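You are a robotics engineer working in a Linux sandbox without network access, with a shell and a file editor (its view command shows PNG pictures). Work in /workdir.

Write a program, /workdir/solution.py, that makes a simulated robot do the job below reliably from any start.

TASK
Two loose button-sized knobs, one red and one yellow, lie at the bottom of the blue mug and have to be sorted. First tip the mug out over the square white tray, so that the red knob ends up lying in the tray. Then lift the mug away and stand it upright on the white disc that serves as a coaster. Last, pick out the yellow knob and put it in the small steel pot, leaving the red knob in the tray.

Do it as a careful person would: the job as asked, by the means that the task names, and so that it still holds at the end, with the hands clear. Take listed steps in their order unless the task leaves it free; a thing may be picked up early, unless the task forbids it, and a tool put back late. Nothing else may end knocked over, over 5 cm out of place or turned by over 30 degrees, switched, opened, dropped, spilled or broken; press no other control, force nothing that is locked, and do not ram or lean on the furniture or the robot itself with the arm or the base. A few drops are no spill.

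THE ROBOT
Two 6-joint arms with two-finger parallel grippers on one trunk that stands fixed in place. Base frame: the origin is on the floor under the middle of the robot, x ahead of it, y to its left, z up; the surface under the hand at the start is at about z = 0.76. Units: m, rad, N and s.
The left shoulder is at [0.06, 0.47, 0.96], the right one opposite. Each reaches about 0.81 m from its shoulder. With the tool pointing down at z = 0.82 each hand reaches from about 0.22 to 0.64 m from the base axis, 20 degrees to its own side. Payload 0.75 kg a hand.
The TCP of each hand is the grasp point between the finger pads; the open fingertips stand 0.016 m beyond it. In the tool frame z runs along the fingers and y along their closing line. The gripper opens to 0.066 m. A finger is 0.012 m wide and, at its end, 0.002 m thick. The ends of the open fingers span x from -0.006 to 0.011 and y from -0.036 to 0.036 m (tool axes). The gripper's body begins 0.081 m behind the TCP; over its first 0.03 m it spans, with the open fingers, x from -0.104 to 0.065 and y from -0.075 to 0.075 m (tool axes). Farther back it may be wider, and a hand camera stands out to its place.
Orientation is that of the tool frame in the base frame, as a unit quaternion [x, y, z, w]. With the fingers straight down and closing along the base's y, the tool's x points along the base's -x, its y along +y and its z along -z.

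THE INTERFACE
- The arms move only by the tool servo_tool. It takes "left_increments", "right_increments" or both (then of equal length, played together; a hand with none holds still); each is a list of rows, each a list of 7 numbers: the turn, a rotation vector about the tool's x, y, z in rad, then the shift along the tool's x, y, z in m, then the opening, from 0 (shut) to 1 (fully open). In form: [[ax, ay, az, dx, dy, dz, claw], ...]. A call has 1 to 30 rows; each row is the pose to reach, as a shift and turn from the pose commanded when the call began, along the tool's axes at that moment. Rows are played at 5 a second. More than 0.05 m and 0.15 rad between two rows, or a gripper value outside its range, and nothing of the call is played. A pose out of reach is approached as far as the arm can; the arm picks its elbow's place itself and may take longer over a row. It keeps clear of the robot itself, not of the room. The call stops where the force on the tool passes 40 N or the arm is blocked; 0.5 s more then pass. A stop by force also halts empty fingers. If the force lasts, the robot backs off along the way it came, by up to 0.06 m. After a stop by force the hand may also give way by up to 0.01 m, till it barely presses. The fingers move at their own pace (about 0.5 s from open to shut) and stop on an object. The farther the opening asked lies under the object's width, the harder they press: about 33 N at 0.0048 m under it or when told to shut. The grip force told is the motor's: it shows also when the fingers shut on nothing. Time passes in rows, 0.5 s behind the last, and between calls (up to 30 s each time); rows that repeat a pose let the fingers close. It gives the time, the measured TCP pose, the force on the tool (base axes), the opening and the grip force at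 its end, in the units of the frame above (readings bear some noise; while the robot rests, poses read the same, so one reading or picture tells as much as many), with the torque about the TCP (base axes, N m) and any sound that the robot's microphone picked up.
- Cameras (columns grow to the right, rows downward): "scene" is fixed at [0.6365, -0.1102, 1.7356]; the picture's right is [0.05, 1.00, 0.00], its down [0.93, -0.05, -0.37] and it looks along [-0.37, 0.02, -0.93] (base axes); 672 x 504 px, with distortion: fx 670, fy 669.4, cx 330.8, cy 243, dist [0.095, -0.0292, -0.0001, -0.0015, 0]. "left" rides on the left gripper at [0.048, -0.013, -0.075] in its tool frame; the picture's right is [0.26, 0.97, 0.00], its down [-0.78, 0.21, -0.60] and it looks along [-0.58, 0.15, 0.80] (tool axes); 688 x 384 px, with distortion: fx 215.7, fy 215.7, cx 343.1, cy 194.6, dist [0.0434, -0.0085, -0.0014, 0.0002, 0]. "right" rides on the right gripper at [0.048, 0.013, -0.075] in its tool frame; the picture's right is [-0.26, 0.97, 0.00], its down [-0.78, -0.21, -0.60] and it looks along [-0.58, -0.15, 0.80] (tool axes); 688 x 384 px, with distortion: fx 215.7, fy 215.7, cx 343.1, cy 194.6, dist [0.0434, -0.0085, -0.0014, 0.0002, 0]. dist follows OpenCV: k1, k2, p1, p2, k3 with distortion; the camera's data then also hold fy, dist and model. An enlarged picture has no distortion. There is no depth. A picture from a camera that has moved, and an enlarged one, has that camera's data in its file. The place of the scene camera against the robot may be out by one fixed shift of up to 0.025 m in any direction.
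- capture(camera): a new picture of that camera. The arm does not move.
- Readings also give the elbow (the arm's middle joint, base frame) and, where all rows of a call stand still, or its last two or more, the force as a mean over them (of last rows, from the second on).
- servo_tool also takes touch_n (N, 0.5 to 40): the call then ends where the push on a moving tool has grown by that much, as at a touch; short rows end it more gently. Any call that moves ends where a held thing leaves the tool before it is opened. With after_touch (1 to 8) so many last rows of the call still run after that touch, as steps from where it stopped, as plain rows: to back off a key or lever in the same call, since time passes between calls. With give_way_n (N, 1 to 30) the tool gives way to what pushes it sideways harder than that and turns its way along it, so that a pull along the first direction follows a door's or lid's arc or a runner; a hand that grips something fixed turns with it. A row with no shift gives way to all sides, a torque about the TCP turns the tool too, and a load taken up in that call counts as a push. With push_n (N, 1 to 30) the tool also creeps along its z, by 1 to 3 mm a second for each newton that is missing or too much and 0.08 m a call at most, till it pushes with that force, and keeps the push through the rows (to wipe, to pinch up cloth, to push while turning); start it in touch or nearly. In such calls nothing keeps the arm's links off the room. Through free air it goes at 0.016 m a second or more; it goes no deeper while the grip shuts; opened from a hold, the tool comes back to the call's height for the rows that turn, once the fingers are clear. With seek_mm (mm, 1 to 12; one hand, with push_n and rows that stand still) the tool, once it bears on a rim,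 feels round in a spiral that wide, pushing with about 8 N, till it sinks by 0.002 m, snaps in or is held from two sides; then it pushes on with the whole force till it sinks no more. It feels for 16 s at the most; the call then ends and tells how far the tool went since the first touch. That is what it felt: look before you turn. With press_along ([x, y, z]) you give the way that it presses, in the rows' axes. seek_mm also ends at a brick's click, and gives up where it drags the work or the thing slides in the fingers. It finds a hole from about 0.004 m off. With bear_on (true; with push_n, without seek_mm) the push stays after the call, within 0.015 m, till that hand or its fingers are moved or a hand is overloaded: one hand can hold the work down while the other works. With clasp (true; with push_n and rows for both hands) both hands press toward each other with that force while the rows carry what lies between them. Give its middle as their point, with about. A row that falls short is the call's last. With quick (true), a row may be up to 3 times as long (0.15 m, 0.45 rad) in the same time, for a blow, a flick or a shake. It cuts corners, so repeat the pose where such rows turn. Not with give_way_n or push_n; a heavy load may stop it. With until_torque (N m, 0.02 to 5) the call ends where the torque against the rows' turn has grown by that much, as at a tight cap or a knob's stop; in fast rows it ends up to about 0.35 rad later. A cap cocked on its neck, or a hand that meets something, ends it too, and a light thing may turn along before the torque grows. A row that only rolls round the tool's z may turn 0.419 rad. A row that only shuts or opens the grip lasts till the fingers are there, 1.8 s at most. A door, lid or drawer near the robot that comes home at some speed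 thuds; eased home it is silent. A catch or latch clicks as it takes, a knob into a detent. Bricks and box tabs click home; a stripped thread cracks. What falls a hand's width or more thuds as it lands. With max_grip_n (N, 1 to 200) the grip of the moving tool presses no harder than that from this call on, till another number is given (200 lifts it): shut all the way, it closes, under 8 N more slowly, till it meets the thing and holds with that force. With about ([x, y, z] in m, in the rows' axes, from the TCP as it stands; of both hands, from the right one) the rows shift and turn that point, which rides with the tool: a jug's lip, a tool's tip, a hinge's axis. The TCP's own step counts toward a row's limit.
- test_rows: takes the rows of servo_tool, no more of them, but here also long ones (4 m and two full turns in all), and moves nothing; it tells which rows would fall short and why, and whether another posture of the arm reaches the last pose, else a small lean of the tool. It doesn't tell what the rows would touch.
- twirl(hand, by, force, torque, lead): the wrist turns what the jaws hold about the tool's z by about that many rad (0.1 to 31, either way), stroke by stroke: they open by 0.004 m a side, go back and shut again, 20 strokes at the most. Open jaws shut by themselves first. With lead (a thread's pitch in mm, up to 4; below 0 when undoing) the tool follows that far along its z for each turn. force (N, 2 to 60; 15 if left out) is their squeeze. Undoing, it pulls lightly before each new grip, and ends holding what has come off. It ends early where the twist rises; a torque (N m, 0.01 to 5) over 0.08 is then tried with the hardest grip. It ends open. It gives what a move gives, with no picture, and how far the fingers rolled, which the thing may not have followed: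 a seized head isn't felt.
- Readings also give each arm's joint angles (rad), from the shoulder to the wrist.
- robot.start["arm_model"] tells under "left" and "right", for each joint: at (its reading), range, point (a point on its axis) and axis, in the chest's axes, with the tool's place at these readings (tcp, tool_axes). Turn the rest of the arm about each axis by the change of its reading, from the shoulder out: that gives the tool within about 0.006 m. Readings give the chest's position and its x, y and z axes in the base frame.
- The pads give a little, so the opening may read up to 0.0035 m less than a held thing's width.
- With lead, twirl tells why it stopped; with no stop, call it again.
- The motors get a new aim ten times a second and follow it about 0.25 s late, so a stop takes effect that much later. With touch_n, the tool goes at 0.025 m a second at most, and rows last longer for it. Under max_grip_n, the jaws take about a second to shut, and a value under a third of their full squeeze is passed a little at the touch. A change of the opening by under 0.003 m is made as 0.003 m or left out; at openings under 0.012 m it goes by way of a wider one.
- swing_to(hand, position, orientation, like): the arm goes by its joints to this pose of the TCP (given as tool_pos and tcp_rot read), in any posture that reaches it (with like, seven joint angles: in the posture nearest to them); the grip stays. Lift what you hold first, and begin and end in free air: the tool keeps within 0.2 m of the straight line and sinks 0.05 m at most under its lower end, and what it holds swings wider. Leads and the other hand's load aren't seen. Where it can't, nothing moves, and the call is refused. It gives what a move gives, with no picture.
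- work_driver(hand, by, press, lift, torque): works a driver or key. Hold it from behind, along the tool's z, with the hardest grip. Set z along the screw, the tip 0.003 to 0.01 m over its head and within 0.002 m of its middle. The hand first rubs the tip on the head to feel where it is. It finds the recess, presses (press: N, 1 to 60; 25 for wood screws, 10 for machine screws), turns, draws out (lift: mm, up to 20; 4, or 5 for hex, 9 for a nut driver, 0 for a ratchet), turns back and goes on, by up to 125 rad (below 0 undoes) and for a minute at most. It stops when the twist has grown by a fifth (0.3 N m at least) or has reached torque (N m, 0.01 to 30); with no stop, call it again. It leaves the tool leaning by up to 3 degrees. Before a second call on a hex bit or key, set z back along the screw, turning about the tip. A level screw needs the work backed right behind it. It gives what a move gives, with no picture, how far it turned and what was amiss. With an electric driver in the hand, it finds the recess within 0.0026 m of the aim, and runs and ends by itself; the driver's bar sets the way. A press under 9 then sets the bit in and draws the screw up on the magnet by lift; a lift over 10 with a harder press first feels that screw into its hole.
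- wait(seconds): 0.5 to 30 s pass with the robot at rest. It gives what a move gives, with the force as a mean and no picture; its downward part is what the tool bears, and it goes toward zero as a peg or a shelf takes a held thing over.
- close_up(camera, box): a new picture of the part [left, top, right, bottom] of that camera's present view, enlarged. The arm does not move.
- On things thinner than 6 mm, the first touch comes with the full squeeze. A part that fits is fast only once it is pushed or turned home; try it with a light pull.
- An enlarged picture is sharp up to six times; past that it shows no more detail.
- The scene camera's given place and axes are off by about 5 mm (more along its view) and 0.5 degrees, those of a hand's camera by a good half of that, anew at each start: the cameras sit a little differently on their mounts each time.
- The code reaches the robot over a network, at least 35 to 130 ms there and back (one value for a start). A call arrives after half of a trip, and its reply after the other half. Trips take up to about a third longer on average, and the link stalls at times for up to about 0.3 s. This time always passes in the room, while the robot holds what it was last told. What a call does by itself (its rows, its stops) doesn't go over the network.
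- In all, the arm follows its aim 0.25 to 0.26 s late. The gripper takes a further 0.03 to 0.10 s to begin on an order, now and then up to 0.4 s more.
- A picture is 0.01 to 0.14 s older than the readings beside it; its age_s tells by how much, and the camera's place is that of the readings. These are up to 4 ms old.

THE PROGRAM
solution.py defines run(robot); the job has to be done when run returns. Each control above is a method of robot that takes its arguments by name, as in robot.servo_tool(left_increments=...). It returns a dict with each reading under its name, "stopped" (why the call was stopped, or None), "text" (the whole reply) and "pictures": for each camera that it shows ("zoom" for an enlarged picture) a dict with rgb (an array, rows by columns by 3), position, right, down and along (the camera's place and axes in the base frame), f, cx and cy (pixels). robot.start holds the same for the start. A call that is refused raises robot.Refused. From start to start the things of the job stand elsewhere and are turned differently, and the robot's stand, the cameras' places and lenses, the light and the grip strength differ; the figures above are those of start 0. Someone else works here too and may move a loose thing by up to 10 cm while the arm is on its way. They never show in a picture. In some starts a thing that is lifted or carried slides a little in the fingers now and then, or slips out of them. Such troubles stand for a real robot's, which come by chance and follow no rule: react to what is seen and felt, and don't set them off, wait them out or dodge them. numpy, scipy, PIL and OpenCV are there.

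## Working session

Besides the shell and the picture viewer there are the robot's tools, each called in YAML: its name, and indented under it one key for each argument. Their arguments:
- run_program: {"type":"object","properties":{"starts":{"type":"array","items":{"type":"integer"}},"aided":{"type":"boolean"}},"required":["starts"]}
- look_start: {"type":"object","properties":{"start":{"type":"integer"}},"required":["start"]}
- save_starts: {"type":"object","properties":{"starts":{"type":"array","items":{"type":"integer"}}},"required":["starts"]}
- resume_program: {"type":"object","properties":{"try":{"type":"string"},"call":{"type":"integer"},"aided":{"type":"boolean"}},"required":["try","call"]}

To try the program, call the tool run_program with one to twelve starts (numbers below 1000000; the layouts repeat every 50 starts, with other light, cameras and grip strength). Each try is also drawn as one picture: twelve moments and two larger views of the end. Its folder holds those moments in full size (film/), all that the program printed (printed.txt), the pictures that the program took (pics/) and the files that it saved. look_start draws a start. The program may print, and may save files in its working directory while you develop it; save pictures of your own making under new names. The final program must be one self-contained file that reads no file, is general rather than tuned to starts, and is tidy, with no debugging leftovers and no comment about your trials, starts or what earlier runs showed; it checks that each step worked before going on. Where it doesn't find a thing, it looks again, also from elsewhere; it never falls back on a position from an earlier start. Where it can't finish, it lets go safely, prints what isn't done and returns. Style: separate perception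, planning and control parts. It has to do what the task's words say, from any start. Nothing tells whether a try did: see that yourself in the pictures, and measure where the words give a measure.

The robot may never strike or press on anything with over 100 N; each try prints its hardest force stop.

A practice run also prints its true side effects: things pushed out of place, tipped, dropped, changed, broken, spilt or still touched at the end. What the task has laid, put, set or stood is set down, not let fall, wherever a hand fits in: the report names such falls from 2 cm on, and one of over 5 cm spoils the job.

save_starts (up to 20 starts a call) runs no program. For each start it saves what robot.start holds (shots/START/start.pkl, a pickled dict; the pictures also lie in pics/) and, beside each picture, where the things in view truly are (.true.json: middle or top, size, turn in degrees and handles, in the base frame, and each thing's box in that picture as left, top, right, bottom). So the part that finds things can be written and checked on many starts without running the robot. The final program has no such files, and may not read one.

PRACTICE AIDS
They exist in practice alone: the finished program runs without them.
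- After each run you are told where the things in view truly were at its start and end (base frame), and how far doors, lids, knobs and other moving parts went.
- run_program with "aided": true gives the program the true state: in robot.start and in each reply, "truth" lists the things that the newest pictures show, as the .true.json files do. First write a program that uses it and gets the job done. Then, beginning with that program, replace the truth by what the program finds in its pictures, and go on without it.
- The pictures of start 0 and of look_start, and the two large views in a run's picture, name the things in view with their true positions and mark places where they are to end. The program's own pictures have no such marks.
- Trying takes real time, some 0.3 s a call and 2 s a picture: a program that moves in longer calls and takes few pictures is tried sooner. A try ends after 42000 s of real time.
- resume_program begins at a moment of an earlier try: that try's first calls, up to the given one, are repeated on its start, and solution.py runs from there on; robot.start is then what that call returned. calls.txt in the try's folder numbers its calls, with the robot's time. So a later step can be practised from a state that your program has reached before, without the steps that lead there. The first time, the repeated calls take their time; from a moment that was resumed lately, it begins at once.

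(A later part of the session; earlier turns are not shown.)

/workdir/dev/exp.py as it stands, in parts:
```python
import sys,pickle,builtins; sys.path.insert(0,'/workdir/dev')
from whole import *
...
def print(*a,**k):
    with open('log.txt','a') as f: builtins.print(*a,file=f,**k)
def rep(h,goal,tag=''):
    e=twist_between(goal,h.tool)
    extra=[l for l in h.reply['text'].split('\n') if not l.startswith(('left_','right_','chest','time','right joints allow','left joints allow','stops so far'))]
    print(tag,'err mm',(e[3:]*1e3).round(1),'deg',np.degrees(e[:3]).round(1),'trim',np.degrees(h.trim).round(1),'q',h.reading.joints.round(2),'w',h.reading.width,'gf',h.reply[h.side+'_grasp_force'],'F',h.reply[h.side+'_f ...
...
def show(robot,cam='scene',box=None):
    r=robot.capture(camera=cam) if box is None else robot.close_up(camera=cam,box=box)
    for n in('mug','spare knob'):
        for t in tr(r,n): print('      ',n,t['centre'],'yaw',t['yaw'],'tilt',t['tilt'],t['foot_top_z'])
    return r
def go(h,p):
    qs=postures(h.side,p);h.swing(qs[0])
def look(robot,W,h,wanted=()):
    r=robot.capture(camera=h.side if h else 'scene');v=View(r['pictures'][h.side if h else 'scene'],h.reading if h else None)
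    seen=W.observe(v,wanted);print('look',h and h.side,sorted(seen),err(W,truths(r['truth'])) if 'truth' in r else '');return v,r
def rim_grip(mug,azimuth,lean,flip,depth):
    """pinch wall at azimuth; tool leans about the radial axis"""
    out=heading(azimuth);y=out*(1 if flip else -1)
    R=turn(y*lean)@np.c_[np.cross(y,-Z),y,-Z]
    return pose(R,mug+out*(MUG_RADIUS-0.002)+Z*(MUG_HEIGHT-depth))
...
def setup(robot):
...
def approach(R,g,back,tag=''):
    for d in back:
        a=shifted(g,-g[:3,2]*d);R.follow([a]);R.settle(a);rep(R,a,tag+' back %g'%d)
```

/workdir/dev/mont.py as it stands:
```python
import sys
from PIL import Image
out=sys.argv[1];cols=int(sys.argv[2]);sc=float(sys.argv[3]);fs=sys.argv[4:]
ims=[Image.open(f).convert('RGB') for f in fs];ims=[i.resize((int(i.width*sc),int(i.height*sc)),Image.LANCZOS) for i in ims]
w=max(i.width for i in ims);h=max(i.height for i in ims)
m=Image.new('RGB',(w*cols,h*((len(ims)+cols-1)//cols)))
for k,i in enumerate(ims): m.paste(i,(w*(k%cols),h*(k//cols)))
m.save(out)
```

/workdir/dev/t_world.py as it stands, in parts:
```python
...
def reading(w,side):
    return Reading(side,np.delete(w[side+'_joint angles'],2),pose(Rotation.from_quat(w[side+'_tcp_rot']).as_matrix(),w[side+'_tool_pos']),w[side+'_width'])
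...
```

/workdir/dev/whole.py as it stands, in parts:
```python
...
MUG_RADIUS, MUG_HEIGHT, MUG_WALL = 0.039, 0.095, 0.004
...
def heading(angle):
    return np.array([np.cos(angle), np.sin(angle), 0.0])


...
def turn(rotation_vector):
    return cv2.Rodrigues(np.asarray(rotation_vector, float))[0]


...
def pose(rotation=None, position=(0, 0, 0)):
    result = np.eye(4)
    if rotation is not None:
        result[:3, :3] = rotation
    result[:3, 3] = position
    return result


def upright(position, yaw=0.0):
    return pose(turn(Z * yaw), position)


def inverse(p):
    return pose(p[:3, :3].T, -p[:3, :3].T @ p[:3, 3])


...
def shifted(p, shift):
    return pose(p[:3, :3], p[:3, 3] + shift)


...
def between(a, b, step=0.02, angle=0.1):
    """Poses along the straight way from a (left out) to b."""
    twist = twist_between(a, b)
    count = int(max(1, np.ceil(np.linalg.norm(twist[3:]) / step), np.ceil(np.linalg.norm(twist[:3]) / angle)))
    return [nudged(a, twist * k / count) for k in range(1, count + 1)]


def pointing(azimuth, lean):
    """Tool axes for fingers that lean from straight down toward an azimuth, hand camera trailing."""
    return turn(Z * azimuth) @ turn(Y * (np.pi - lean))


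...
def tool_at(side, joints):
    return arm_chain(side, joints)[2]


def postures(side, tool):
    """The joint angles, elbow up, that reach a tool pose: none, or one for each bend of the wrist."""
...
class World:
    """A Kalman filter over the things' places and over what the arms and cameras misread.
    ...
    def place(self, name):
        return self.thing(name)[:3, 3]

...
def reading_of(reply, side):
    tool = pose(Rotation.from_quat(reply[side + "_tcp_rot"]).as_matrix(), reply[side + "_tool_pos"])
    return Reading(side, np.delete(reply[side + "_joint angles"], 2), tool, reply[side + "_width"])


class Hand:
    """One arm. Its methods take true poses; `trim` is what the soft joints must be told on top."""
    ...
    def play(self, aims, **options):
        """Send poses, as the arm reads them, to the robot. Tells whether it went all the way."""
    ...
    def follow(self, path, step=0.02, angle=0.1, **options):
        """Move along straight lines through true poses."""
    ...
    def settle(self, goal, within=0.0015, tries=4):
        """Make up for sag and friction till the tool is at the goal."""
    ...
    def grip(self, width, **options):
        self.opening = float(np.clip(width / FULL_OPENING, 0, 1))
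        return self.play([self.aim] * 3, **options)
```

run_program:
  starts: [8]
  aided: true

```text
start 8: the program ran to its end; ended at 32 s after 29 calls; force stops 0; side effects: tea mug tipped; tea mug is still touched; picture: runs/010_start8/film.png
truly, at the start (base frame, m): mug middle [0.448, -0.278, 0.807], turned -148.0 degrees; badge tub middle [0.348, -0.047, 0.775], turned -71.0 degrees; spare knob middle [0.472, -0.262, 0.775], turned -148.0 degrees; badge tub top [0.348, -0.047, 0.763], turned -71.0 degrees; blank disc middle [0.43, 0.22, 0.761], turned -90.0 degrees; spare knob middle [0.454, -0.274, 0.775], turned -148.0 degrees; cleaning pot middle [0.293, 0.218, 0.803], turned -98.0 degrees; mixer sixth channel fader middle [0.554, -0.235, 0.829], slid to 0.0 (shut 0.0, open 0.066); mixer fifth channel fader middle [0.554, -0.181, 0.829], slid to 0.0 (shut 0.0, open 0.066); mixer fourth channel fader middle [0.554, -0.127, 0.829], slid to 0.0 (shut 0.0, open 0.066); mixer third channel fader middle [0.554, -0.073, 0.829], slid to 0.0 (shut 0.0, open 0.066); mixer second channel fader middle [0.554, -0.019, 0.829], slid to 0.0 (shut 0.0, open 0.066); mixer main fader middle [0.62, -0.318, 0.829], slid to 0.066 (shut 0.0, open 0.066); cassette recorder stop key middle [0.53, 0.143, 0.819], slid to -0.0 (shut 0.0, open 0.003); mixer sixth channel mute switch middle [0.657, -0.235, 0.827], turned to -7.0 degrees (shut -7.0, open 7.0); drum machine first step key middle [0.529, -0.446, 0.808], slid to -0.0 (shut 0.0, open 0.003)
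truly, at the end (base frame, m): mug middle [0.454, -0.231, 0.835], turned -148.0 degrees; badge tub middle [0.348, -0.047, 0.775], turned -71.0 degrees; badge tub top [0.348, -0.047, 0.763], turned -71.0 degrees; blank disc middle [0.43, 0.22, 0.761], turned -90.0 degrees; cleaning pot middle [0.293, 0.218, 0.803], turned -98.0 degrees; mixer sixth channel fader middle [0.554, -0.235, 0.829], slid to 0.0 (shut 0.0, open 0.066); mixer fifth channel fader middle [0.554, -0.181, 0.829], slid to 0.0 (shut 0.0, open 0.066); mixer fourth channel fader middle [0.554, -0.127, 0.829], slid to 0.0 (shut 0.0, open 0.066); mixer main fader middle [0.62, -0.318, 0.829], slid to 0.066 (shut 0.0, open 0.066); drum machine first step key middle [0.529, -0.446, 0.808], slid to -0.0 (shut 0.0, open 0.003); mixer third channel fader middle [0.554, -0.073, 0.829], slid to 0.0 (shut 0.0, open 0.066); mixer sixth channel mute switch middle [0.657, -0.235, 0.827], turned to -7.0 degrees (shut -7.0, open 7.0); drum machine second step key middle [0.529, -0.482, 0.808], slid to -0.0 (shut 0.0, open 0.003); mixer fifth channel mute switch middle [0.657, -0.181, 0.827], turned to -7.0 degrees (shut -7.0, open 7.0); mixer second channel fader middle [0.554, -0.019, 0.829], slid to 0.0 (shut 0.0, open 0.066); drum machine voice selector middle [0.607, -0.455, 0.814], turned to 0.0 degrees (shut 0.0, open 120.0)
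truly, parts that move: mixer sixth channel fader slides from 0 (shut) to 66 (open) mm: 0 at the start, 0 to 0 on the way, 0 at the end; mixer fifth channel fader slides from 0 (shut) to 66 (open) mm: 0 at the start, 0 to 0 on the way, 0 at the end; mixer fourth channel fader slides from 0 (shut) to 66 (open) mm: 0 at the start, 0 to 0 on the way, 0 at the end; mixer third channel fader slides from 0 (shut) to 66 (open) mm: 0 at the start, 0 to 0 on the way, 0 at the end; mixer second channel fader slides from 0 (shut) to 66 (open) mm: 0 at the start, 0 to 0 on the way, 0 at the end; mixer main fader slides from 0 (shut) to 66 (open) mm: 66 at the start, 66 to 66 on the way, 66 at the end; cassette recorder stop key slides from 0 (shut) to 3 (open) mm: -0 at the start, -0 to -0 on the way, -0 at the end; mixer sixth channel mute switch turns from -7 (shut) to 7 (open) degrees: -7 at the start, -7 to -7 on the way, -7 at the end
```

```bash
cd /workdir && cat runs/010_start8/log.txt | grep -v knob | cut -c1-220;  python3 dev/mont.py /tmp/m.png 3 0.9 $(ls runs/010_start8/pics/*right.png | sed -n '5,11p')
```

```text
look right ['handle', 'mug', 'tray']  tray   0.4  -0.2   0.2° disc   0.0   0.0 pot   0.0   0.0 mug  -0.4   0.0   0.1°
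look right ['disc', 'handle', 'mug', 'tray']  tray   0.2  -0.2   0.1° disc   0.1   0.3 pot   0.0   0.0 mug  -0.1   0.1  -0.0°
look right ['disc', 'handle', 'mug', 'tray']  tray   0.6  -0.6   0.2° disc  -0.2   0.2 pot   0.0   0.0 mug  -0.5   0.3  -0.3°
look right ['tray']  tray   0.4  -0.2   0.2° disc   0.0   0.0 pot   0.0   0.0 mug   0.0   0.0   0.0°
 back 0.07 err mm [-0.6  0.4 -1.1] deg [ 0.3  0.2 -0. ] trim [-0.2 -0.  -0.7  0.9 -0.2 -0.9] q [0.36 0.05 2.41 0.55 0.21 2.57] w 0.0399 gf 0.0 F [-11.8, -3.8, 4.6]  
look right []  tray   0.0   0.0   0.0° disc   0.0   0.0 pot   0.0   0.0 mug   0.0   0.0   0.0°
 back 0.03 err mm [ 0.4  0.2 -0.9] deg [-0.3 -0.1  0.2] trim [ 0.1 -0.7  0.1 -2.2  0.2  2.1] q [0.38 0.21 2.36 0.98 0.11 2.14] w 0.0399 gf 0.1 F [5.6, 3.3, -3.2]  
 back 0 err mm [0.1 0.2 0.1] deg [-0.1 -0.   0.2] trim [ 0.1 -0.2 -0.4 -0.1  0.2  0.2] q [0.39 0.32 2.31 1.78 0.1  1.34] w 0.0399 gf 0.1 F [-9.4, -4.2, 6.8]  
       mug [0.448, -0.278, 0.807] yaw -148.0 tilt 0 [0.76, 0.855]
shut err mm [ 0.2  0.3 -0.5] deg [-0.1  0.1  0. ] trim [ 0.1 -0.2 -0.4 -0.1  0.2  0.2] q [0.39 0.32 2.31 1.78 0.1  1.34] w 0.0147 gf 22.2 F [-9.5, -5.2, 7.2]  
       mug [0.448, -0.277, 0.807] yaw -149.0 tilt 0 [0.76, 0.855]
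lifted err mm [ -6.2  -2.7 -16.6] deg [-1.1  2.2 -0.1] trim [ 0.1 -0.2 -0.4 -0.1  0.2  0.2] q [0.39 0.17 2.29 0.38 0.23 2.75] w 0.0139 gf 21.5 F [-1.6, -0.1, -13.1]  
       mug [0.451, -0.274, 0.827] yaw -149.0 tilt 34 [0.756, 0.899]
       mug [0.452, -0.273, 0.828] yaw -149.0 tilt 36 [0.755, 0.9]
moved err mm [-3.1 38.9 -4.3] deg [-0.   0.7  0.4] trim [0. 0. 0. 0. 0. 0.] q [0.5  0.18 2.23 0.16 0.24 3.06] w 0.0139 gf 21.8 F [-16.1, -8.0, 0.8]  ['right hand out of reach, approached as far as the arm can: row 3 (row
       mug [0.454, -0.231, 0.835] yaw -148.0 tilt 42 [0.761, 0.909]
```

View /tmp/m.png

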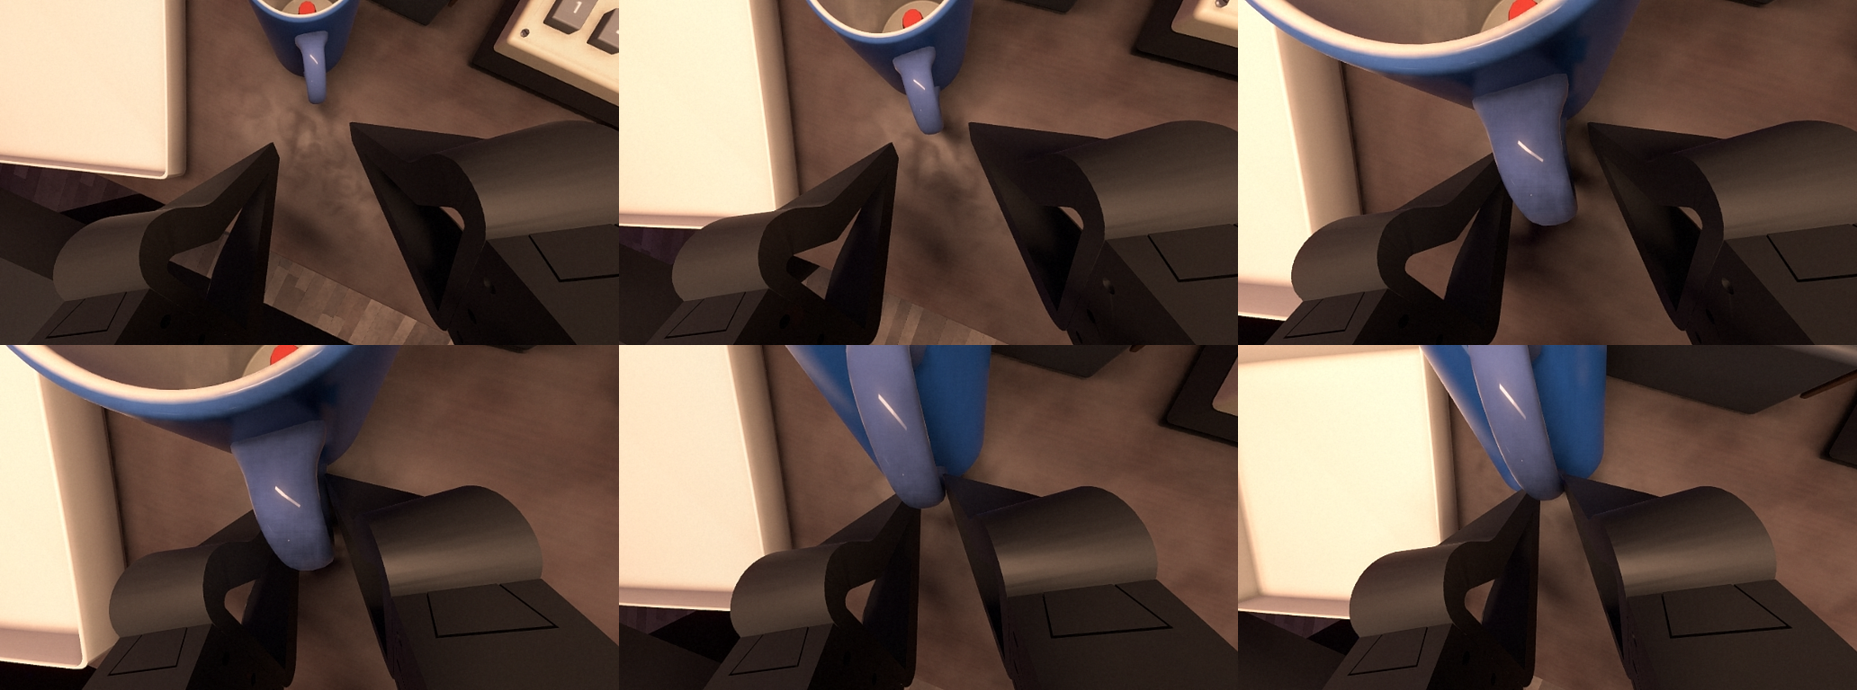

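```bash
cd /workdir
cat > solution.py <<'EOF'
import sys; sys.path.insert(0,'/workdir/dev')
from exp import *
def run(robot):
    W,R,L,T,anchor=setup(robot);mug=W.place('mug');tray=W.place('tray')
    az=np.radians(95)
    for flip in (0,1): print(postures('right',rim_grip(mug,az,0,flip,0.02))[0])
    g=rim_grip(mug,az,0,1,0.02)
    a=shifted(g,Z*0.1);go(R,a);R.grip(0.035);anchor();look(robot,W,R)
    approach(R,g,[0.05]);anchor();look(robot,W,R)
    approach(R,g,[0]);show(robot,'right')
    R.grip(0);rep(R,g,'shut');show(robot,'right')
    a=shifted(g,Z*0.07);R.follow([a],step=0.01);rep(R,a,'lifted');show(robot,'right')
    M=upright(mug);G=inverse(M)@g;fwd=-heading(az);axis=np.cross(Z,fwd)
    lip=fwd*MUG_RADIUS+Z*MUG_HEIGHT
    for tilt in (0,30,60,90,100,108,115,122,90,45,0):
        Rm=turn(axis*np.radians(tilt));t=np.radians(tilt);h=max(0.085,0.06+MUG_HEIGHT*np.cos(t))
        Mp=pose(Rm,tray+Z*(0.003+h)-Rm@lip+fwd*0.02);a=Mp@G
        R.follow([a],angle=0.06);rep(R,a,'tilt %d'%tilt)
        if tilt==90: R.settle(a,0.003,1);rep(R,a,'settled')
        show(robot,'right' if tilt in(30,100,115) else 'scene')
EOF
```

```text
(no output)
```

run_program:
  starts: [8]
  aided: true

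```text
start 8: the program ran to its end; ended at 55 s after 51 calls; force stops 0; side effects: tea mug is still touched; picture: runs/011_start8/film.png
truly, at the start (base frame, m): mug middle [0.448, -0.278, 0.807], turned -148.0 degrees; badge tub middle [0.348, -0.047, 0.775], turned -71.0 degrees; spare knob middle [0.472, -0.262, 0.775], turned -148.0 degrees; badge tub top [0.348, -0.047, 0.763], turned -71.0 degrees; blank disc middle [0.43, 0.22, 0.761], turned -90.0 degrees; spare knob middle [0.454, -0.274, 0.775], turned -148.0 degrees; cleaning pot middle [0.293, 0.218, 0.803], turned -98.0 degrees; mixer sixth channel fader middle [0.554, -0.235, 0.829], slid to 0.0 (shut 0.0, open 0.066); mixer fifth channel fader middle [0.554, -0.181, 0.829], slid to 0.0 (shut 0.0, open 0.066); mixer fourth channel fader middle [0.554, -0.127, 0.829], slid to 0.0 (shut 0.0, open 0.066); mixer third channel fader middle [0.554, -0.073, 0.829], slid to 0.0 (shut 0.0, open 0.066); mixer second channel fader middle [0.554, -0.019, 0.829], slid to 0.0 (shut 0.0, open 0.066); mixer main fader middle [0.62, -0.318, 0.829], slid to 0.066 (shut 0.0, open 0.066); cassette recorder stop key middle [0.53, 0.143, 0.819], slid to -0.0 (shut 0.0, open 0.003); mixer sixth channel mute switch middle [0.657, -0.235, 0.827], turned to -7.0 degrees (shut -7.0, open 7.0); drum machine first step key middle [0.529, -0.446, 0.808], slid to -0.0 (shut 0.0, open 0.003)
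truly, at the end (base frame, m): mug middle [0.328, -0.034, 0.889], turned -154.0 degrees; badge tub middle [0.348, -0.047, 0.775], turned -71.0 degrees; spare knob middle [0.281, -0.138, 0.772], turned -12.0 degrees; badge tub top [0.348, -0.047, 0.763], turned -71.0 degrees; blank disc middle [0.43, 0.22, 0.761], turned -90.0 degrees; spare knob middle [0.237, -0.057, 0.773], turned 11.0 degrees; cleaning pot middle [0.293, 0.218, 0.803], turned -98.0 degrees; mixer second channel fader middle [0.554, -0.019, 0.829], slid to 0.0 (shut 0.0, open 0.066); mixer third channel fader middle [0.554, -0.073, 0.829], slid to 0.0 (shut 0.0, open 0.066); cassette recorder stop key middle [0.53, 0.143, 0.819], slid to -0.0 (shut 0.0, open 0.003); mixer first channel fader middle [0.587, 0.035, 0.829], slid to 0.033 (shut 0.0, open 0.066); mixer fourth channel fader middle [0.554, -0.127, 0.829], slid to 0.0 (shut 0.0, open 0.066); cassette recorder forward key middle [0.53, 0.174, 0.819], slid to -0.0 (shut 0.0, open 0.003); cassette recorder rewind key middle [0.53, 0.205, 0.819], slid to -0.0 (shut 0.0, open 0.003); cassette recorder level knob middle [0.583, 0.149, 0.825], turned to 135.0 degrees (shut 0.0, open 270.0); mixer fifth channel fader middle [0.554, -0.181, 0.829], slid to 0.0 (shut 0.0, open 0.066)
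truly, parts that move: mixer sixth channel fader slides from 0 (shut) to 66 (open) mm: 0 at the start, 0 to 0 on the way, 0 at the end; mixer fifth channel fader slides from 0 (shut) to 66 (open) mm: 0 at the start, 0 to 0 on the way, 0 at the end; mixer fourth channel fader slides from 0 (shut) to 66 (open) mm: 0 at the start, 0 to 0 on the way, 0 at the end; mixer third channel fader slides from 0 (shut) to 66 (open) mm: 0 at the start, 0 to 0 on the way, 0 at the end; mixer second channel fader slides from 0 (shut) to 66 (open) mm: 0 at the start, 0 to 0 on the way, 0 at the end; mixer main fader slides from 0 (shut) to 66 (open) mm: 66 at the start, 66 to 66 on the way, 66 at the end; cassette recorder stop key slides from 0 (shut) to 3 (open) mm: -0 at the start, -0 to -0 on the way, -0 at the end; mixer sixth channel mute switch turns from -7 (shut) to 7 (open) degrees: -7 at the start, -7 to -7 on the way, -7 at the end
```

```bash
cd /workdir && cat runs/011_start8/log.txt | cut -c1-200
```

```text
look right ['handle', 'mug', 'tray']  tray   0.4  -0.2   0.2° disc   0.0   0.0 pot   0.0   0.0 mug  -0.4   0.0   0.1°
look right ['disc', 'handle', 'mug', 'tray']  tray   0.3  -0.2   0.1° disc   0.0   0.4 pot   0.0   0.0 mug  -0.0   0.2   0.0°
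look right ['disc', 'handle', 'mug', 'tray']  tray   0.7  -0.6   0.2° disc  -0.2   0.2 pot   0.0   0.0 mug  -0.6   0.4  -0.3°
[ 0.5388  0.5449  1.5513  0.      1.0454 -2.6901]
[0.5388 0.5449 1.5513 0.     1.0454 0.4515]
look right ['handle', 'mug', 'tray']  tray   0.1  -0.2   0.1° disc   0.0   0.0 pot   0.0   0.0 mug   0.0   0.3  -0.2°
 back 0.05 err mm [-0.8 -2.  -4.9] deg [-0.3  0.5 -0.1] trim [ 0.1 -1.5 -0.1 -0.1 -0.   0.1] q [0.51 0.48 1.49 0.07 1.2  0.49] w 0.0351 gf 0.0 F [1.9, 1.2, -3.4]  
look right ['handle', 'mug']  tray   0.0   0.0   0.0° disc   0.0   0.0 pot   0.0   0.0 mug  -0.0  -0.1  -0.4°
 back 0 err mm [-1.6  0.6 -2.9] deg [-0.1  0.4  0. ] trim [-0.  -0.9 -0.4  0.  -0.2  0.1] q [0.52 0.56 1.54 0.07 1.08 0.5 ] w 0.0351 gf 0.1 F [-11.6, -5.4, -1.0]  
       mug [0.448, -0.278, 0.807] yaw -148.0 tilt 0 [0.76, 0.855]
shut err mm [-0.5  0.1 -2.4] deg [-0.1  0.3  0.2] trim [-0.  -0.9 -0.4  0.  -0.2  0.1] q [0.51 0.56 1.54 0.07 1.08 0.49] w 0.005 gf 21.9 F [-8.7, -6.0, -0.9]  
       mug [0.447, -0.274, 0.808] yaw -150.0 tilt 0 [0.76, 0.856]
       spare knob [0.472, -0.26, 0.775] yaw -150.0 tilt 0 [0.767, 0.783]
lifted err mm [ -1.6  -2.  -19.7] deg [-1.   1.6 -0.1] trim [-0.  -0.9 -0.4  0.  -0.2  0.1] q [0.51 0.49 1.46 0.07 1.25 0.5 ] w 0.0046 gf 22.3 F [-2.0, -1.4, -11.5]  
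       mug [0.442, -0.275, 0.861] yaw -154.0 tilt 1 [0.812, 0.91]
       spare knob [0.467, -0.262, 0.828] yaw -154.0 tilt 1 [0.82, 0.836]
tilt 0 err mm [ 1.7 -1.3 -0.9] deg [ 0.3 -0.2 -0.2] trim [-0.  -0.9 -0.4  0.  -0.2  0.1] q [1.   0.8  0.87 0.07 1.49 0.99] w 0.0046 gf 22.5 F [-17.2, -27.7, -6.9]  
       mug [0.329, -0.034, 0.871] yaw -154.0 tilt 2 [0.821, 0.92]
       spare knob [0.355, -0.021, 0.839] yaw -154.0 tilt 2 [0.83, 0.847]
tilt 30 err mm [ -0.1   0.2 -21.5] deg [-1.8  1.   0.2] trim [-0.  -0.9 -0.4  0.  -0.2  0.1] q [0.89 0.54 1.39 0.51 0.92 0.65] w 0.0046 gf 22.3 F [14.9, 18.0, -7.4]  
       mug [0.326, -0.017, 0.862] yaw -157.0 tilt 29 [0.793, 0.931]
       spare knob [0.353, -0.011, 0.826] yaw -151.0 tilt 29 [0.812, 0.839]
       spare knob [0.333, -0.013, 0.826] yaw -158.0 tilt 29 [0.813, 0.839]
tilt 60 err mm [  1.4   1.  -15.5] deg [-1.5  0.5 -0.1] trim [-0.  -0.9 -0.4  0.  -0.2  0.1] q [ 0.74  0.45  1.79  1.52  0.76 -0.38] w 0.0046 gf 21.9 F [12.2, 11.9, -7.9]  
       mug [0.328, -0.012, 0.86] yaw -164.0 tilt 60 [0.787, 0.934]
       spare knob [0.354, 0.009, 0.831] yaw -163.0 tilt 68 [0.816, 0.847]
       spare knob [0.333, 0.007, 0.83] yaw -170.0 tilt 68 [0.816, 0.845]
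tilt 90 err mm [1.1 2.9 1.8] deg [-0.6 -1.   0.3] trim [-0.  -0.9 -0.4  0.  -0.2  0.1] q [ 0.61  0.58  1.96  2.09  1.29 -1.02] w 0.0046 gf 22.2 F [3.7, 3.6, 3.0]  
settled err mm [-0.2 -0.2  0.1] deg [-0.   0.1 -0.2] trim [-0.2 -0.6  0.3  0.8  0.8 -0.2] q [ 0.6   0.59  1.98  2.11  1.31 -1.02] w 0.0046 gf 21.7 F [1.9, 2.1, 3.6]  
       mug [0.327, -0.023, 0.88] yaw -176.0 tilt 91 [0.823, 0.938]
       spare knob [0.352, 0.01, 0.865] yaw -178.0 tilt 99 [0.85, 0.879]
       spare knob [0.331, 0.008, 0.864] yaw 179.0 tilt 99 [0.85, 0.878]
tilt 100 err mm [-0.  -0.8 -0.9] deg [-0.1  0.6 -0.1] trim [-0.2 -0.6  0.3  0.8  0.8 -0.2] q [ 0.58  0.68  1.98  2.18  1.52 -1.1 ] w 0.0046 gf 22.0 F [-2.3, 0.4, 4.8]  
       mug [0.327, -0.03, 0.886] yaw -179.0 tilt 100 [0.822, 0.951]
       spare knob [0.351, 0.005, 0.876] yaw 178.0 tilt 108 [0.861, 0.891]
       spare knob [0.331, 0.004, 0.876] yaw 176.0 tilt 108 [0.861, 0.89]
tilt 108 err mm [-1.8 -1.7 -3. ] deg [-0.5  0.8 -0.2] trim [-0.2 -0.6  0.3  0.8  0.8 -0.2] q [ 0.57  0.75  1.98  2.22  1.68 -1.16] w 0.0046 gf 22.3 F [-10.8, -4.9, 6.8]  ['heard: thud']
       mug [0.325, -0.038, 0.889] yaw 178.0 tilt 108 [0.821, 0.957]
       spare knob [0.289, -0.138, 0.774] yaw 69.0 tilt 13 [0.764, 0.784]
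       spare knob [0.295, -0.09, 0.774] yaw -20.0 tilt 103 [0.76, 0.788]
tilt 115 err mm [-0.5 -2.1 -2.8] deg [-0.5  0.9 -0.7] trim [-0.2 -0.6  0.3  0.8  0.8 -0.2] q [ 0.57  0.82  1.96  2.26  1.82 -1.19] w 0.0046 gf 22.3 F [-10.0, -5.0, 8.2]  
       mug [0.328, -0.043, 0.894] yaw 175.0 tilt 115 [0.822, 0.965]
       spare knob [0.281, -0.138, 0.772] yaw -12.0 tilt 0 [0.764, 0.78]
       spare knob [0.237, -0.057, 0.773] yaw 11.0 tilt 97 [0.759, 0.787]
tilt 122 err mm [ 0.7 -3.8 -2.3] deg [-0.4  0.8 -0.7] trim [-0.2 -0.6  0.3  0.8  0.8 -0.2] q [ 0.57  0.9   1.92  2.3   1.96 -1.21] w 0.0046 gf 21.6 F [-9.0, -6.7, 8.0]  
       mug [0.329, -0.051, 0.897] yaw 173.0 tilt 122 [0.824, 0.97]
       spare knob [0.281, -0.138, 0.772] yaw -12.0 tilt 0 [0.764, 0.78]
       spare knob [0.237, -0.057, 0.773] yaw 11.0 tilt 97 [0.759, 0.787]
tilt 90 err mm [ -0.3  -3.3 -19.1] deg [-0.8  2.  -0.5] trim [-0.2 -0.6  0.3  0.8  0.8 -0.2] q [ 0.6   0.63  1.98  2.12  1.32 -1.03] w 0.0046 gf 22.4 F [8.3, 4.7, -16.1]  
settled err mm [-0.6 -1.3 -1.5] deg [-0.4  0.5 -0.2] trim [ 0.  -3.  -0.1  0.2  0.2  0.4] q [ 0.6   0.59  1.98  2.1   1.31 -1.02] w 0.0046 gf 22.1 F [4.2, 1.2, -15.3]  
       mug [0.325, -0.025, 0.879] yaw -175.0 tilt 90 [0.822, 0.935]
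       spare knob [0.281, -0.138, 0.772] yaw -12.0 tilt 0 [0.764, 0.78]
       spare knob [0.237, -0.057, 0.773] yaw 11.0 tilt 97 [0.759, 0.787]
tilt 45 err mm [-1.6 -4.   0.3] deg [-0.1  0.3 -0. ] trim [ 0.  -3.  -0.1  0.2  0.2  0.4] q [0.81 0.41 1.64 0.98 0.75 0.2 ] w 0.0046 gf 22.1 F [-6.4, -5.1, -10.3]  
       mug [0.324, -0.016, 0.882] yaw -160.0 tilt 46 [0.808, 0.956]
       spare knob [0.281, -0.138, 0.772] yaw -12.0 tilt 0 [0.764, 0.78]
       spare knob [0.237, -0.057, 0.773] yaw 11.0 tilt 97 [0.759, 0.787]
tilt 0 err mm [ 0.2 -0.3 17.8] deg [ 1.4 -0.3 -0.1] trim [ 0.  -3.  -0.1  0.2  0.2  0.4] q [1.   0.77 0.86 0.08 1.51 0.99] w 0.0046 gf 22.3 F [-17.7, -28.8, -8.3]  
       mug [0.328, -0.034, 0.889] yaw -154.0 tilt 2 [0.839, 0.939]
       spare knob [0.237, -0.057, 0.773] yaw 11.0 tilt 97 [0.759, 0.787]
```

View /workdir/runs/011_start8/film.png

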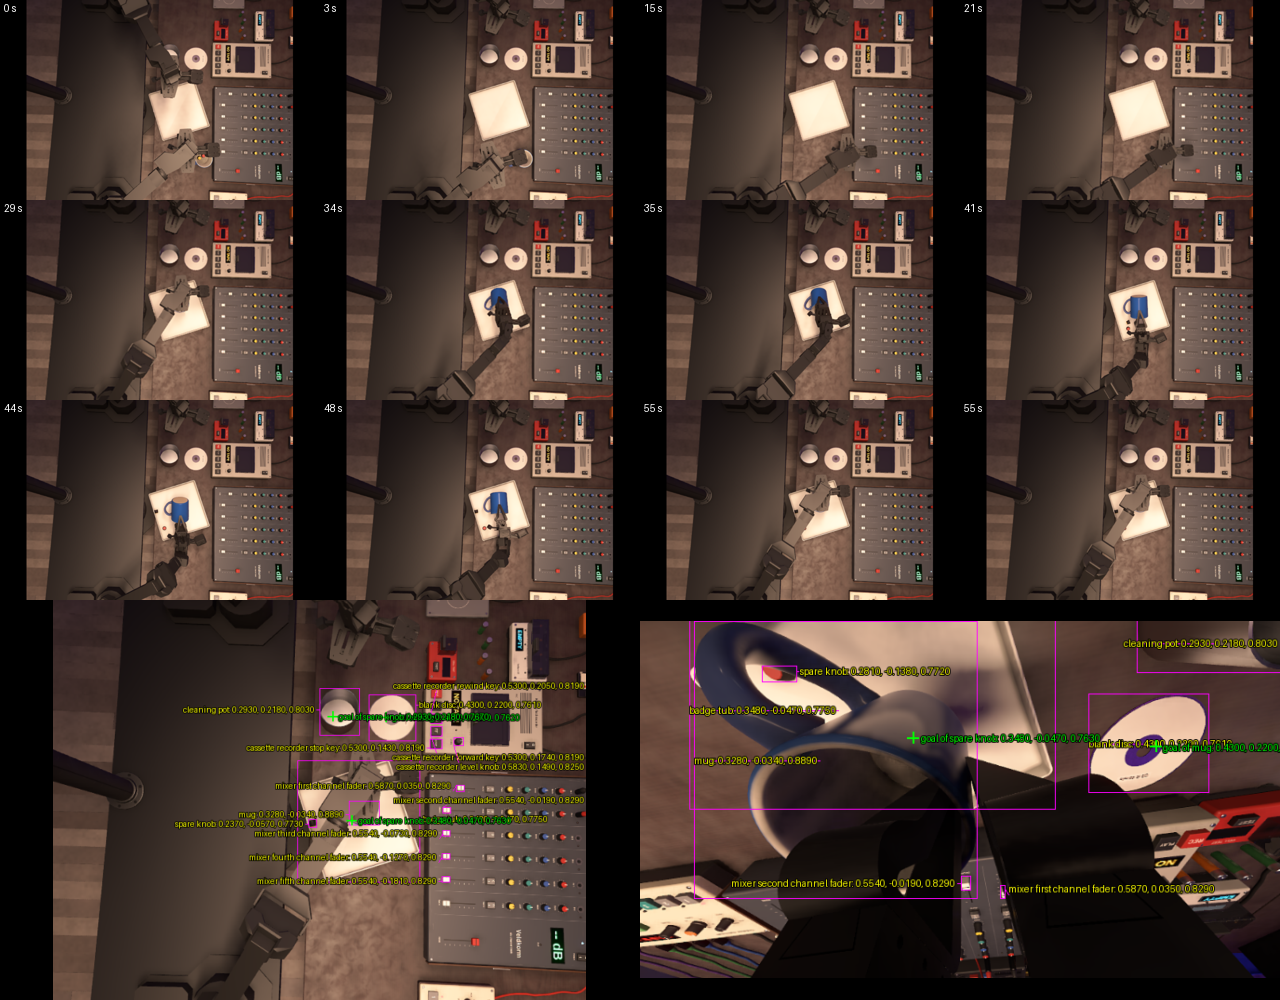

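```bash
cd /workdir
cat > solution.py <<'EOF'
import sys; sys.path.insert(0,'/workdir/dev')
from exp import *
def run(robot):
    W=World();R=Hand(robot,W,'right');L=Hand(robot,W,'left');log=[]
    go(R,pose(pointing(0.26,0.0),[0.3,-0.27,1.12]))
    for p in (pose(pointing(-0.8,0.0),[0.4,0.05,0.95]),pose(pointing(-0.5,0.1),[0.3,0.28,0.97])):
        go(L,p);q0=postures('left',p)[0]
        for d in (0,2,4,5,4.5,4,3,2,0,-2,-4,-3.5,-3,-2,0):
            q=q0+np.radians(d)*np.array([1,0.6,-0.6,1,1,1])
            L.play(between(L.aim,tool_at('left',q))+[tool_at('left',q)])
            print(d,np.degrees(q-L.reading.joints).round(2),L.reply['left_force'])
        r=robot.wait(seconds=5);print('wait',np.degrees(q-reading_of(r,'left').joints).round(2))
EOF
```

```text
(no output)
```

run_program:
  starts: [1,14]

```text
start 1: the program ran to its end; ended at 49 s after 35 calls; force stops 0; side effects: none; picture: runs/012_start1/film.png
truly, at the start (base frame, m): mug middle [0.402, -0.286, 0.807], turned 97.0 degrees; badge tub middle [0.37, -0.04, 0.775], turned -90.0 degrees; spare knob middle [0.405, -0.315, 0.775], turned 97.0 degrees; badge tub top [0.37, -0.04, 0.763], turned -90.0 degrees; blank disc middle [0.43, 0.17, 0.761], turned -90.0 degrees; spare knob middle [0.403, -0.293, 0.775], turned 97.0 degrees; cleaning pot middle [0.303, 0.218, 0.803], turned 17.0 degrees; cassette recorder stop key middle [0.53, 0.093, 0.819], slid to -0.0 (shut 0.0, open 0.003); cassette recorder forward key middle [0.53, 0.124, 0.819], slid to -0.0 (shut 0.0, open 0.003); mixer second channel fader middle [0.554, -0.069, 0.829], slid to 0.0 (shut 0.0, open 0.066); cassette recorder rewind key middle [0.53, 0.155, 0.819], slid to -0.0 (shut 0.0, open 0.003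); mixer first channel fader middle [0.587, -0.015, 0.829], slid to 0.033 (shut 0.0, open 0.066); cassette recorder level knob middle [0.583, 0.099, 0.825], turned to 135.0 degrees (shut 0.0, open 270.0); cassette recorder play key middle [0.53, 0.186, 0.819], slid to -0.0 (shut 0.0, open 0.003); mixer third channel fader middle [0.554, -0.123, 0.829], slid to 0.0 (shut 0.0, open 0.066); mixer fifth channel fader middle [0.554, -0.231, 0.829], slid to 0.0 (shut 0.0, open 0.066)
truly, at the end (base frame, m): mug middle [0.402, -0.286, 0.807], turned 97.0 degrees; badge tub middle [0.37, -0.04, 0.775], turned -90.0 degrees; spare knob middle [0.405, -0.315, 0.775], turned 97.0 degrees; badge tub top [0.37, -0.04, 0.763], turned -90.0 degrees; blank disc middle [0.43, 0.17, 0.761], turned -90.0 degrees; spare knob middle [0.403, -0.293, 0.775], turned 97.0 degrees; cleaning pot middle [0.303, 0.218, 0.803], turned 17.0 degrees; cassette recorder record key middle [0.53, 0.217, 0.819], slid to -0.0 (shut 0.0, open 0.003); cell tester test key middle [0.532, 0.292, 0.799], slid to -0.0 (shut 0.0, open 0.003); cassette recorder play key middle [0.53, 0.186, 0.819], slid to -0.0 (shut 0.0, open 0.003); cell tester lid middle [0.553, 0.34, 0.82], turned to -0.0 degrees (shut 0.0, open 100.0); cassette recorder rewind key middle [0.53, 0.155, 0.819], slid to -0.0 (shut 0.0, open 0.003); cassette recorder forward key middle [0.53, 0.124, 0.819], slid to -0.0 (shut 0.0, open 0.003); cell tester middle [0.55, 0.31, 0.778], turned -90.0 degrees; cassette recorder stop key middle [0.53, 0.093, 0.819], slid to -0.0 (shut 0.0, open 0.003); cassette recorder level knob middle [0.583, 0.099, 0.825], turned to 135.0 degrees (shut 0.0, open 270.0)
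truly, parts that move: cassette recorder stop key slides from 0 (shut) to 3 (open) mm: -0 at the start, -0 to -0 on the way, -0 at the end; cassette recorder forward key slides from 0 (shut) to 3 (open) mm: -0 at the start, -0 to -0 on the way, -0 at the end; mixer second channel fader slides from 0 (shut) to 66 (open) mm: 0 at the start, 0 to 0 on the way, 0 at the end; cassette recorder rewind key slides from 0 (shut) to 3 (open) mm: -0 at the start, -0 to -0 on the way, -0 at the end; mixer first channel fader slides from 0 (shut) to 66 (open) mm: 33 at the start, 33 to 33 on the way, 33 at the end; cassette recorder level knob turns from 0 (shut) to 270 (open) degrees: 135 at the start, 135 to 135 on the way, 135 at the end; cassette recorder play key slides from 0 (shut) to 3 (open) mm: -0 at the start, -0 to -0 on the way, -0 at the end; mixer third channel fader slides from 0 (shut) to 66 (open) mm: 0 at the start, 0 to 0 on the way, 0 at the end

start 14: the program ran to its end; ended at 49 s after 35 calls; force stops 0; side effects: none; picture: runs/012_start14/film.png
truly, at the start (base frame, m): mug middle [0.4, -0.201, 0.807], turned 40.0 degrees; badge tub middle [0.37, 0.01, 0.775], turned -90.0 degrees; spare knob middle [0.378, -0.219, 0.775], turned 40.0 degrees; badge tub top [0.37, 0.01, 0.763], turned -90.0 degrees; blank disc middle [0.43, 0.22, 0.761], turned -90.0 degrees; spare knob middle [0.394, -0.205, 0.775], turned 40.0 degrees; cleaning pot middle [0.31, 0.201, 0.803], turned -98.0 degrees; cassette recorder stop key middle [0.53, 0.143, 0.819], slid to -0.0 (shut 0.0, open 0.003); cassette recorder forward key middle [0.53, 0.174, 0.819], slid to -0.0 (shut 0.0, open 0.003); cassette recorder rewind key middle [0.53, 0.205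, 0.819], slid to -0.0 (shut 0.0, open 0.003); cassette recorder play key middle [0.53, 0.236, 0.819], slid to -0.0 (shut 0.0, open 0.003); cassette recorder record key middle [0.53, 0.267, 0.819], slid to -0.0 (shut 0.0, open 0.003); cassette recorder level knob middle [0.583, 0.149, 0.825], turned to 135.0 degrees (shut 0.0, open 270.0); mixer second channel fader middle [0.554, -0.019, 0.829], slid to 0.0 (shut 0.0, open 0.066); mixer first channel fader middle [0.587, 0.035, 0.829], slid to 0.033 (shut 0.0, open 0.066); mixer fifth channel fader middle [0.554, -0.181, 0.829], slid to 0.0 (shut 0.0, open 0.066)
truly, at the end (base frame, m): mug middle [0.4, -0.201, 0.807], turned 40.0 degrees; badge tub middle [0.37, 0.01, 0.775], turned -90.0 degrees; spare knob middle [0.378, -0.219, 0.775], turned 40.0 degrees; badge tub top [0.37, 0.01, 0.763], turned -90.0 degrees; blank disc middle [0.43, 0.22, 0.761], turned -90.0 degrees; spare knob middle [0.394, -0.205, 0.775], turned 40.0 degrees; cleaning pot middle [0.31, 0.201, 0.803], turned -98.0 degrees; cassette recorder record key middle [0.53, 0.267, 0.819], slid to -0.0 (shut 0.0, open 0.003); cassette recorder play key middle [0.53, 0.236, 0.819], slid to -0.0 (shut 0.0, open 0.003); cassette recorder rewind key middle [0.53, 0.205, 0.819], slid to -0.0 (shut 0.0, open 0.003); cell tester test key middle [0.532, 0.342, 0.799], slid to -0.0 (shut 0.0, open 0.003); cassette recorder forward key middle [0.53, 0.174, 0.819], slid to -0.0 (shut 0.0, open 0.003); cassette recorder stop key middle [0.53, 0.143, 0.819], slid to -0.0 (shut 0.0, open 0.003); cell tester lid middle [0.553, 0.39, 0.82], turned to -0.0 degrees (shut 0.0, open 100.0); cell tester middle [0.55, 0.36, 0.778], turned -90.0 degrees; cassette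 recorder level knob middle [0.583, 0.149, 0.825], turned to 135.0 degrees (shut 0.0, open 270.0)
truly, parts that move: cassette recorder stop key slides from 0 (shut) to 3 (open) mm: -0 at the start, -0 to -0 on the way, -0 at the end; cassette recorder forward key slides from 0 (shut) to 3 (open) mm: -0 at the start, -0 to -0 on the way, -0 at the end; cassette recorder rewind key slides from 0 (shut) to 3 (open) mm: -0 at the start, -0 to -0 on the way, -0 at the end; cassette recorder play key slides from 0 (shut) to 3 (open) mm: -0 at the start, -0 to -0 on the way, -0 at the end; cassette recorder record key slides from 0 (shut) to 3 (open) mm: -0 at the start, -0 to -0 on the way, -0 at the end; cassette recorder level knob turns from 0 (shut) to 270 (open) degrees: 135 at the start, 135 to 135 on the way, 135 at the end; mixer second channel fader slides from 0 (shut) to 66 (open) mm: 0 at the start, 0 to 0 on the way, 0 at the end; mixer first channel fader slides from 0 (shut) to 66 (open) mm: 33 at the start, 33 to 33 on the way, 33 at the end
```

```bash
cd /workdir && paste <(cut -c1-48 runs/012_start1/log.txt | awk '{printf "%-50s\n",$0}') <(cut -c1-48 runs/012_start14/log.txt)
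```

```text
0 [-0.1  -1.24  0.17 -0.   -0.39 -0.16] [6.5, -1  	0 [-0.1  -0.61 -0.52 -0.11 -0.27 -0.04] [-14.7, 
2 [ 0.41 -0.32 -0.92 -0.01  0.47  0.3 ] [-14.5,   	2 [ 0.13 -0.32 -0.8  -0.01  0.24  0.3 ] [-14.8, 
4 [ 0.23 -0.44 -0.91  0.28  0.35  0.35] [-15.5,   	4 [ 0.01 -0.33 -1.03  0.1   0.52  0.18] [-14.6, 
5 [ 0.03 -0.53 -0.54  0.19  0.32  0.15] [-13.2,   	5 [ 0.09 -0.42 -0.83  0.19  0.14  0.15] [-16.2, 
4.5 [-0.07 -0.94  0.1  -0.31 -0.24 -0.01] [-17.1  	4.5 [-0.07 -0.72 -0.41 -0.31 -0.18 -0.01] [-0.4,
4 [ 0.01 -1.24  0.4  -0.01 -0.68  0.06] [6.3, -1  	4 [-0.11 -1.02 -0.11 -0.3  -0.57 -0.11] [-7.2, 1
3 [-0.08 -1.84 -0.6   0.02  0.15  0.09] [14.7, -  	3 [-0.08 -1.73 -0.43 -0.09  0.03 -0.14] [12.3, -
2 [ 0.01 -2.44  0.   -0.12 -0.34 -0.05] [7.9, -1  	2 [-0.22 -2.33 -0.23 -0.12 -0.05 -0.22] [13.4, -
0 [-0.27 -3.24  0.57 -0.11 -0.67 -0.21] [19.8, -  	0 [ 0.02 -2.84 -0.23 -0.29 -0.04 -0.04] [13.3, -
-2 [-0.27 -2.95 -0.23 -0.11 -0.04 -0.21] [19.9,   	-2 [ 0.02 -3.35  0.51 -0.28 -0.44 -0.15] [17.2, 
-4 [-0.32 -3.35  0.68  0.13 -0.43 -0.32] [19.5,   	-4 [-0.09 -3.01  0.28 -0.1  -0.15 -0.2 ] [3.6, -
-3.5 [ 0.01 -3.05  0.26  0.28  0.07 -0.05] [15.4  	-3.5 [ 0.18 -2.54 -0.54 -0.12  0.47  0.18] [5.6,
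-3 [-0.   -2.75  0.37  0.32 -0.47  0.05] [-5.4,   	-3 [ 0.11 -2.24 -0.21 -0.02  0.05  0.4 ] [-5.0, 
-2 [ 0.02 -2.15  0.11  0.29 -0.04  0.19] [-4.9,   	-2 [ 0.14 -1.64 -0.64 -0.11  0.36  0.48] [-9.9, 
0 [ 0.02 -0.95 -0.23  0.29  0.01  0.19] [-13.7,   	0 [ 0.02 -0.32 -1.03 -0.    0.64  0.07] [-4.0, 6
wait [ 0.02 -0.95 -0.    0.29 -0.04  0.19]        	wait [-0.1  -0.44 -1.03 -0.    0.64  0.07]
0 [-0.15 -1.73  0.17 -0.05 -0.37  0.1 ] [10.0, -  	0 [-0.15 -1.55  0.11 -0.05 -0.09  0.33] [9.7, -7
2 [ 0.02 -0.41 -0.4   0.29  0.02 -0.08] [-6.3, 6  	2 [ 0.02 -0.35 -0.52  0.18  0.02  0.09] [-7.5, 8
4 [ 0.07 -0.01 -0.63 -0.06  0.13  0.03] [-8.3, 8  	4 [ 0.41 -0.01 -0.8   0.34  0.3   0.43] [-9.4, 7
5 [-0.08 -0.16 -0.6   0.37  0.1   0.11] [-8.1, 9  	5 [ 0.44 -0.04 -0.94 -0.14  0.33  0.4 ] [-9.5, 8
4.5 [-0.06 -0.51 -0.24 -0.13 -0.4   0.13] [-2.2,  	4.5 [ 0.05 -0.46 -0.53 -0.13 -0.17 -0.1 ] [-7.1,
4 [-0.16 -0.81  0.06 -0.11 -0.27 -0.08] [2.4, -3  	4 [ 0.13 -0.76 -0.23 -0.11 -0.15  0.32] [-1.1, -
3 [-0.07 -1.41  0.09 -0.31 -0.29  0.29] [8.8, -8  	3 [-0.19 -1.36  0.2   0.09 -0.41 -0.51] [7.8, -8
2 [-0.15 -1.73  0.17 -0.11 -0.26 -0.19] [9.3, -1  	2 [-0.15 -1.56  0.17 -0.11 -0.61 -0.36] [10.0, -
0 [-0.15 -1.44  0.11 -0.16 -0.37 -0.3 ] [10.7, -  	0 [ 0.14 -1.44 -0.23 -0.16 -0.09  0.33] [10.2, -
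-2 [-0.14 -1.72  0.16  0.07 -0.31 -0.01] [10.7,   	-2 [ 0.03 -1.72  0.11 -0.21 -0.37 -0.18] [10.2, 
-4 [ 0.15 -1.83  0.5  -0.32 -0.71  0.11] [11.3,   	-4 [ 0.03 -1.66 -0.01 -0.44 -0.19  0.34] [10.5, 
-3.5 [-0.15 -1.42  0.09  0.18 -0.09 -0.31] [10.0  	-3.5 [ 0.02 -1.36 -0.31  0.18  0.02 -0.08] [1.5,
-3 [-0.28 -1.12 -0.21  0.45  0.12 -0.09] [3.4, -  	-3 [ 0.06 -0.95 -0.61  0.05  0.12  0.02] [-2.5, 
-2 [-0.26 -0.52 -0.81  0.59  0.32 -0.3 ] [-4.8,   	-2 [-0.14 -0.35 -0.7   0.25  0.09 -0.18] [-7.1, 
0 [ 0.02  0.28 -1.04 -0.05  0.31  0.21] [-8.1, 7  	0 [-0.03 -0.06 -0.92 -0.05  0.43  0.1 ] [-7.5, 7
wait [ 0.02  0.17 -0.69 -0.05  0.31  0.21]        	wait [-0.15 -0.06 -0.69 -0.16  0.31  0.1 ]
```

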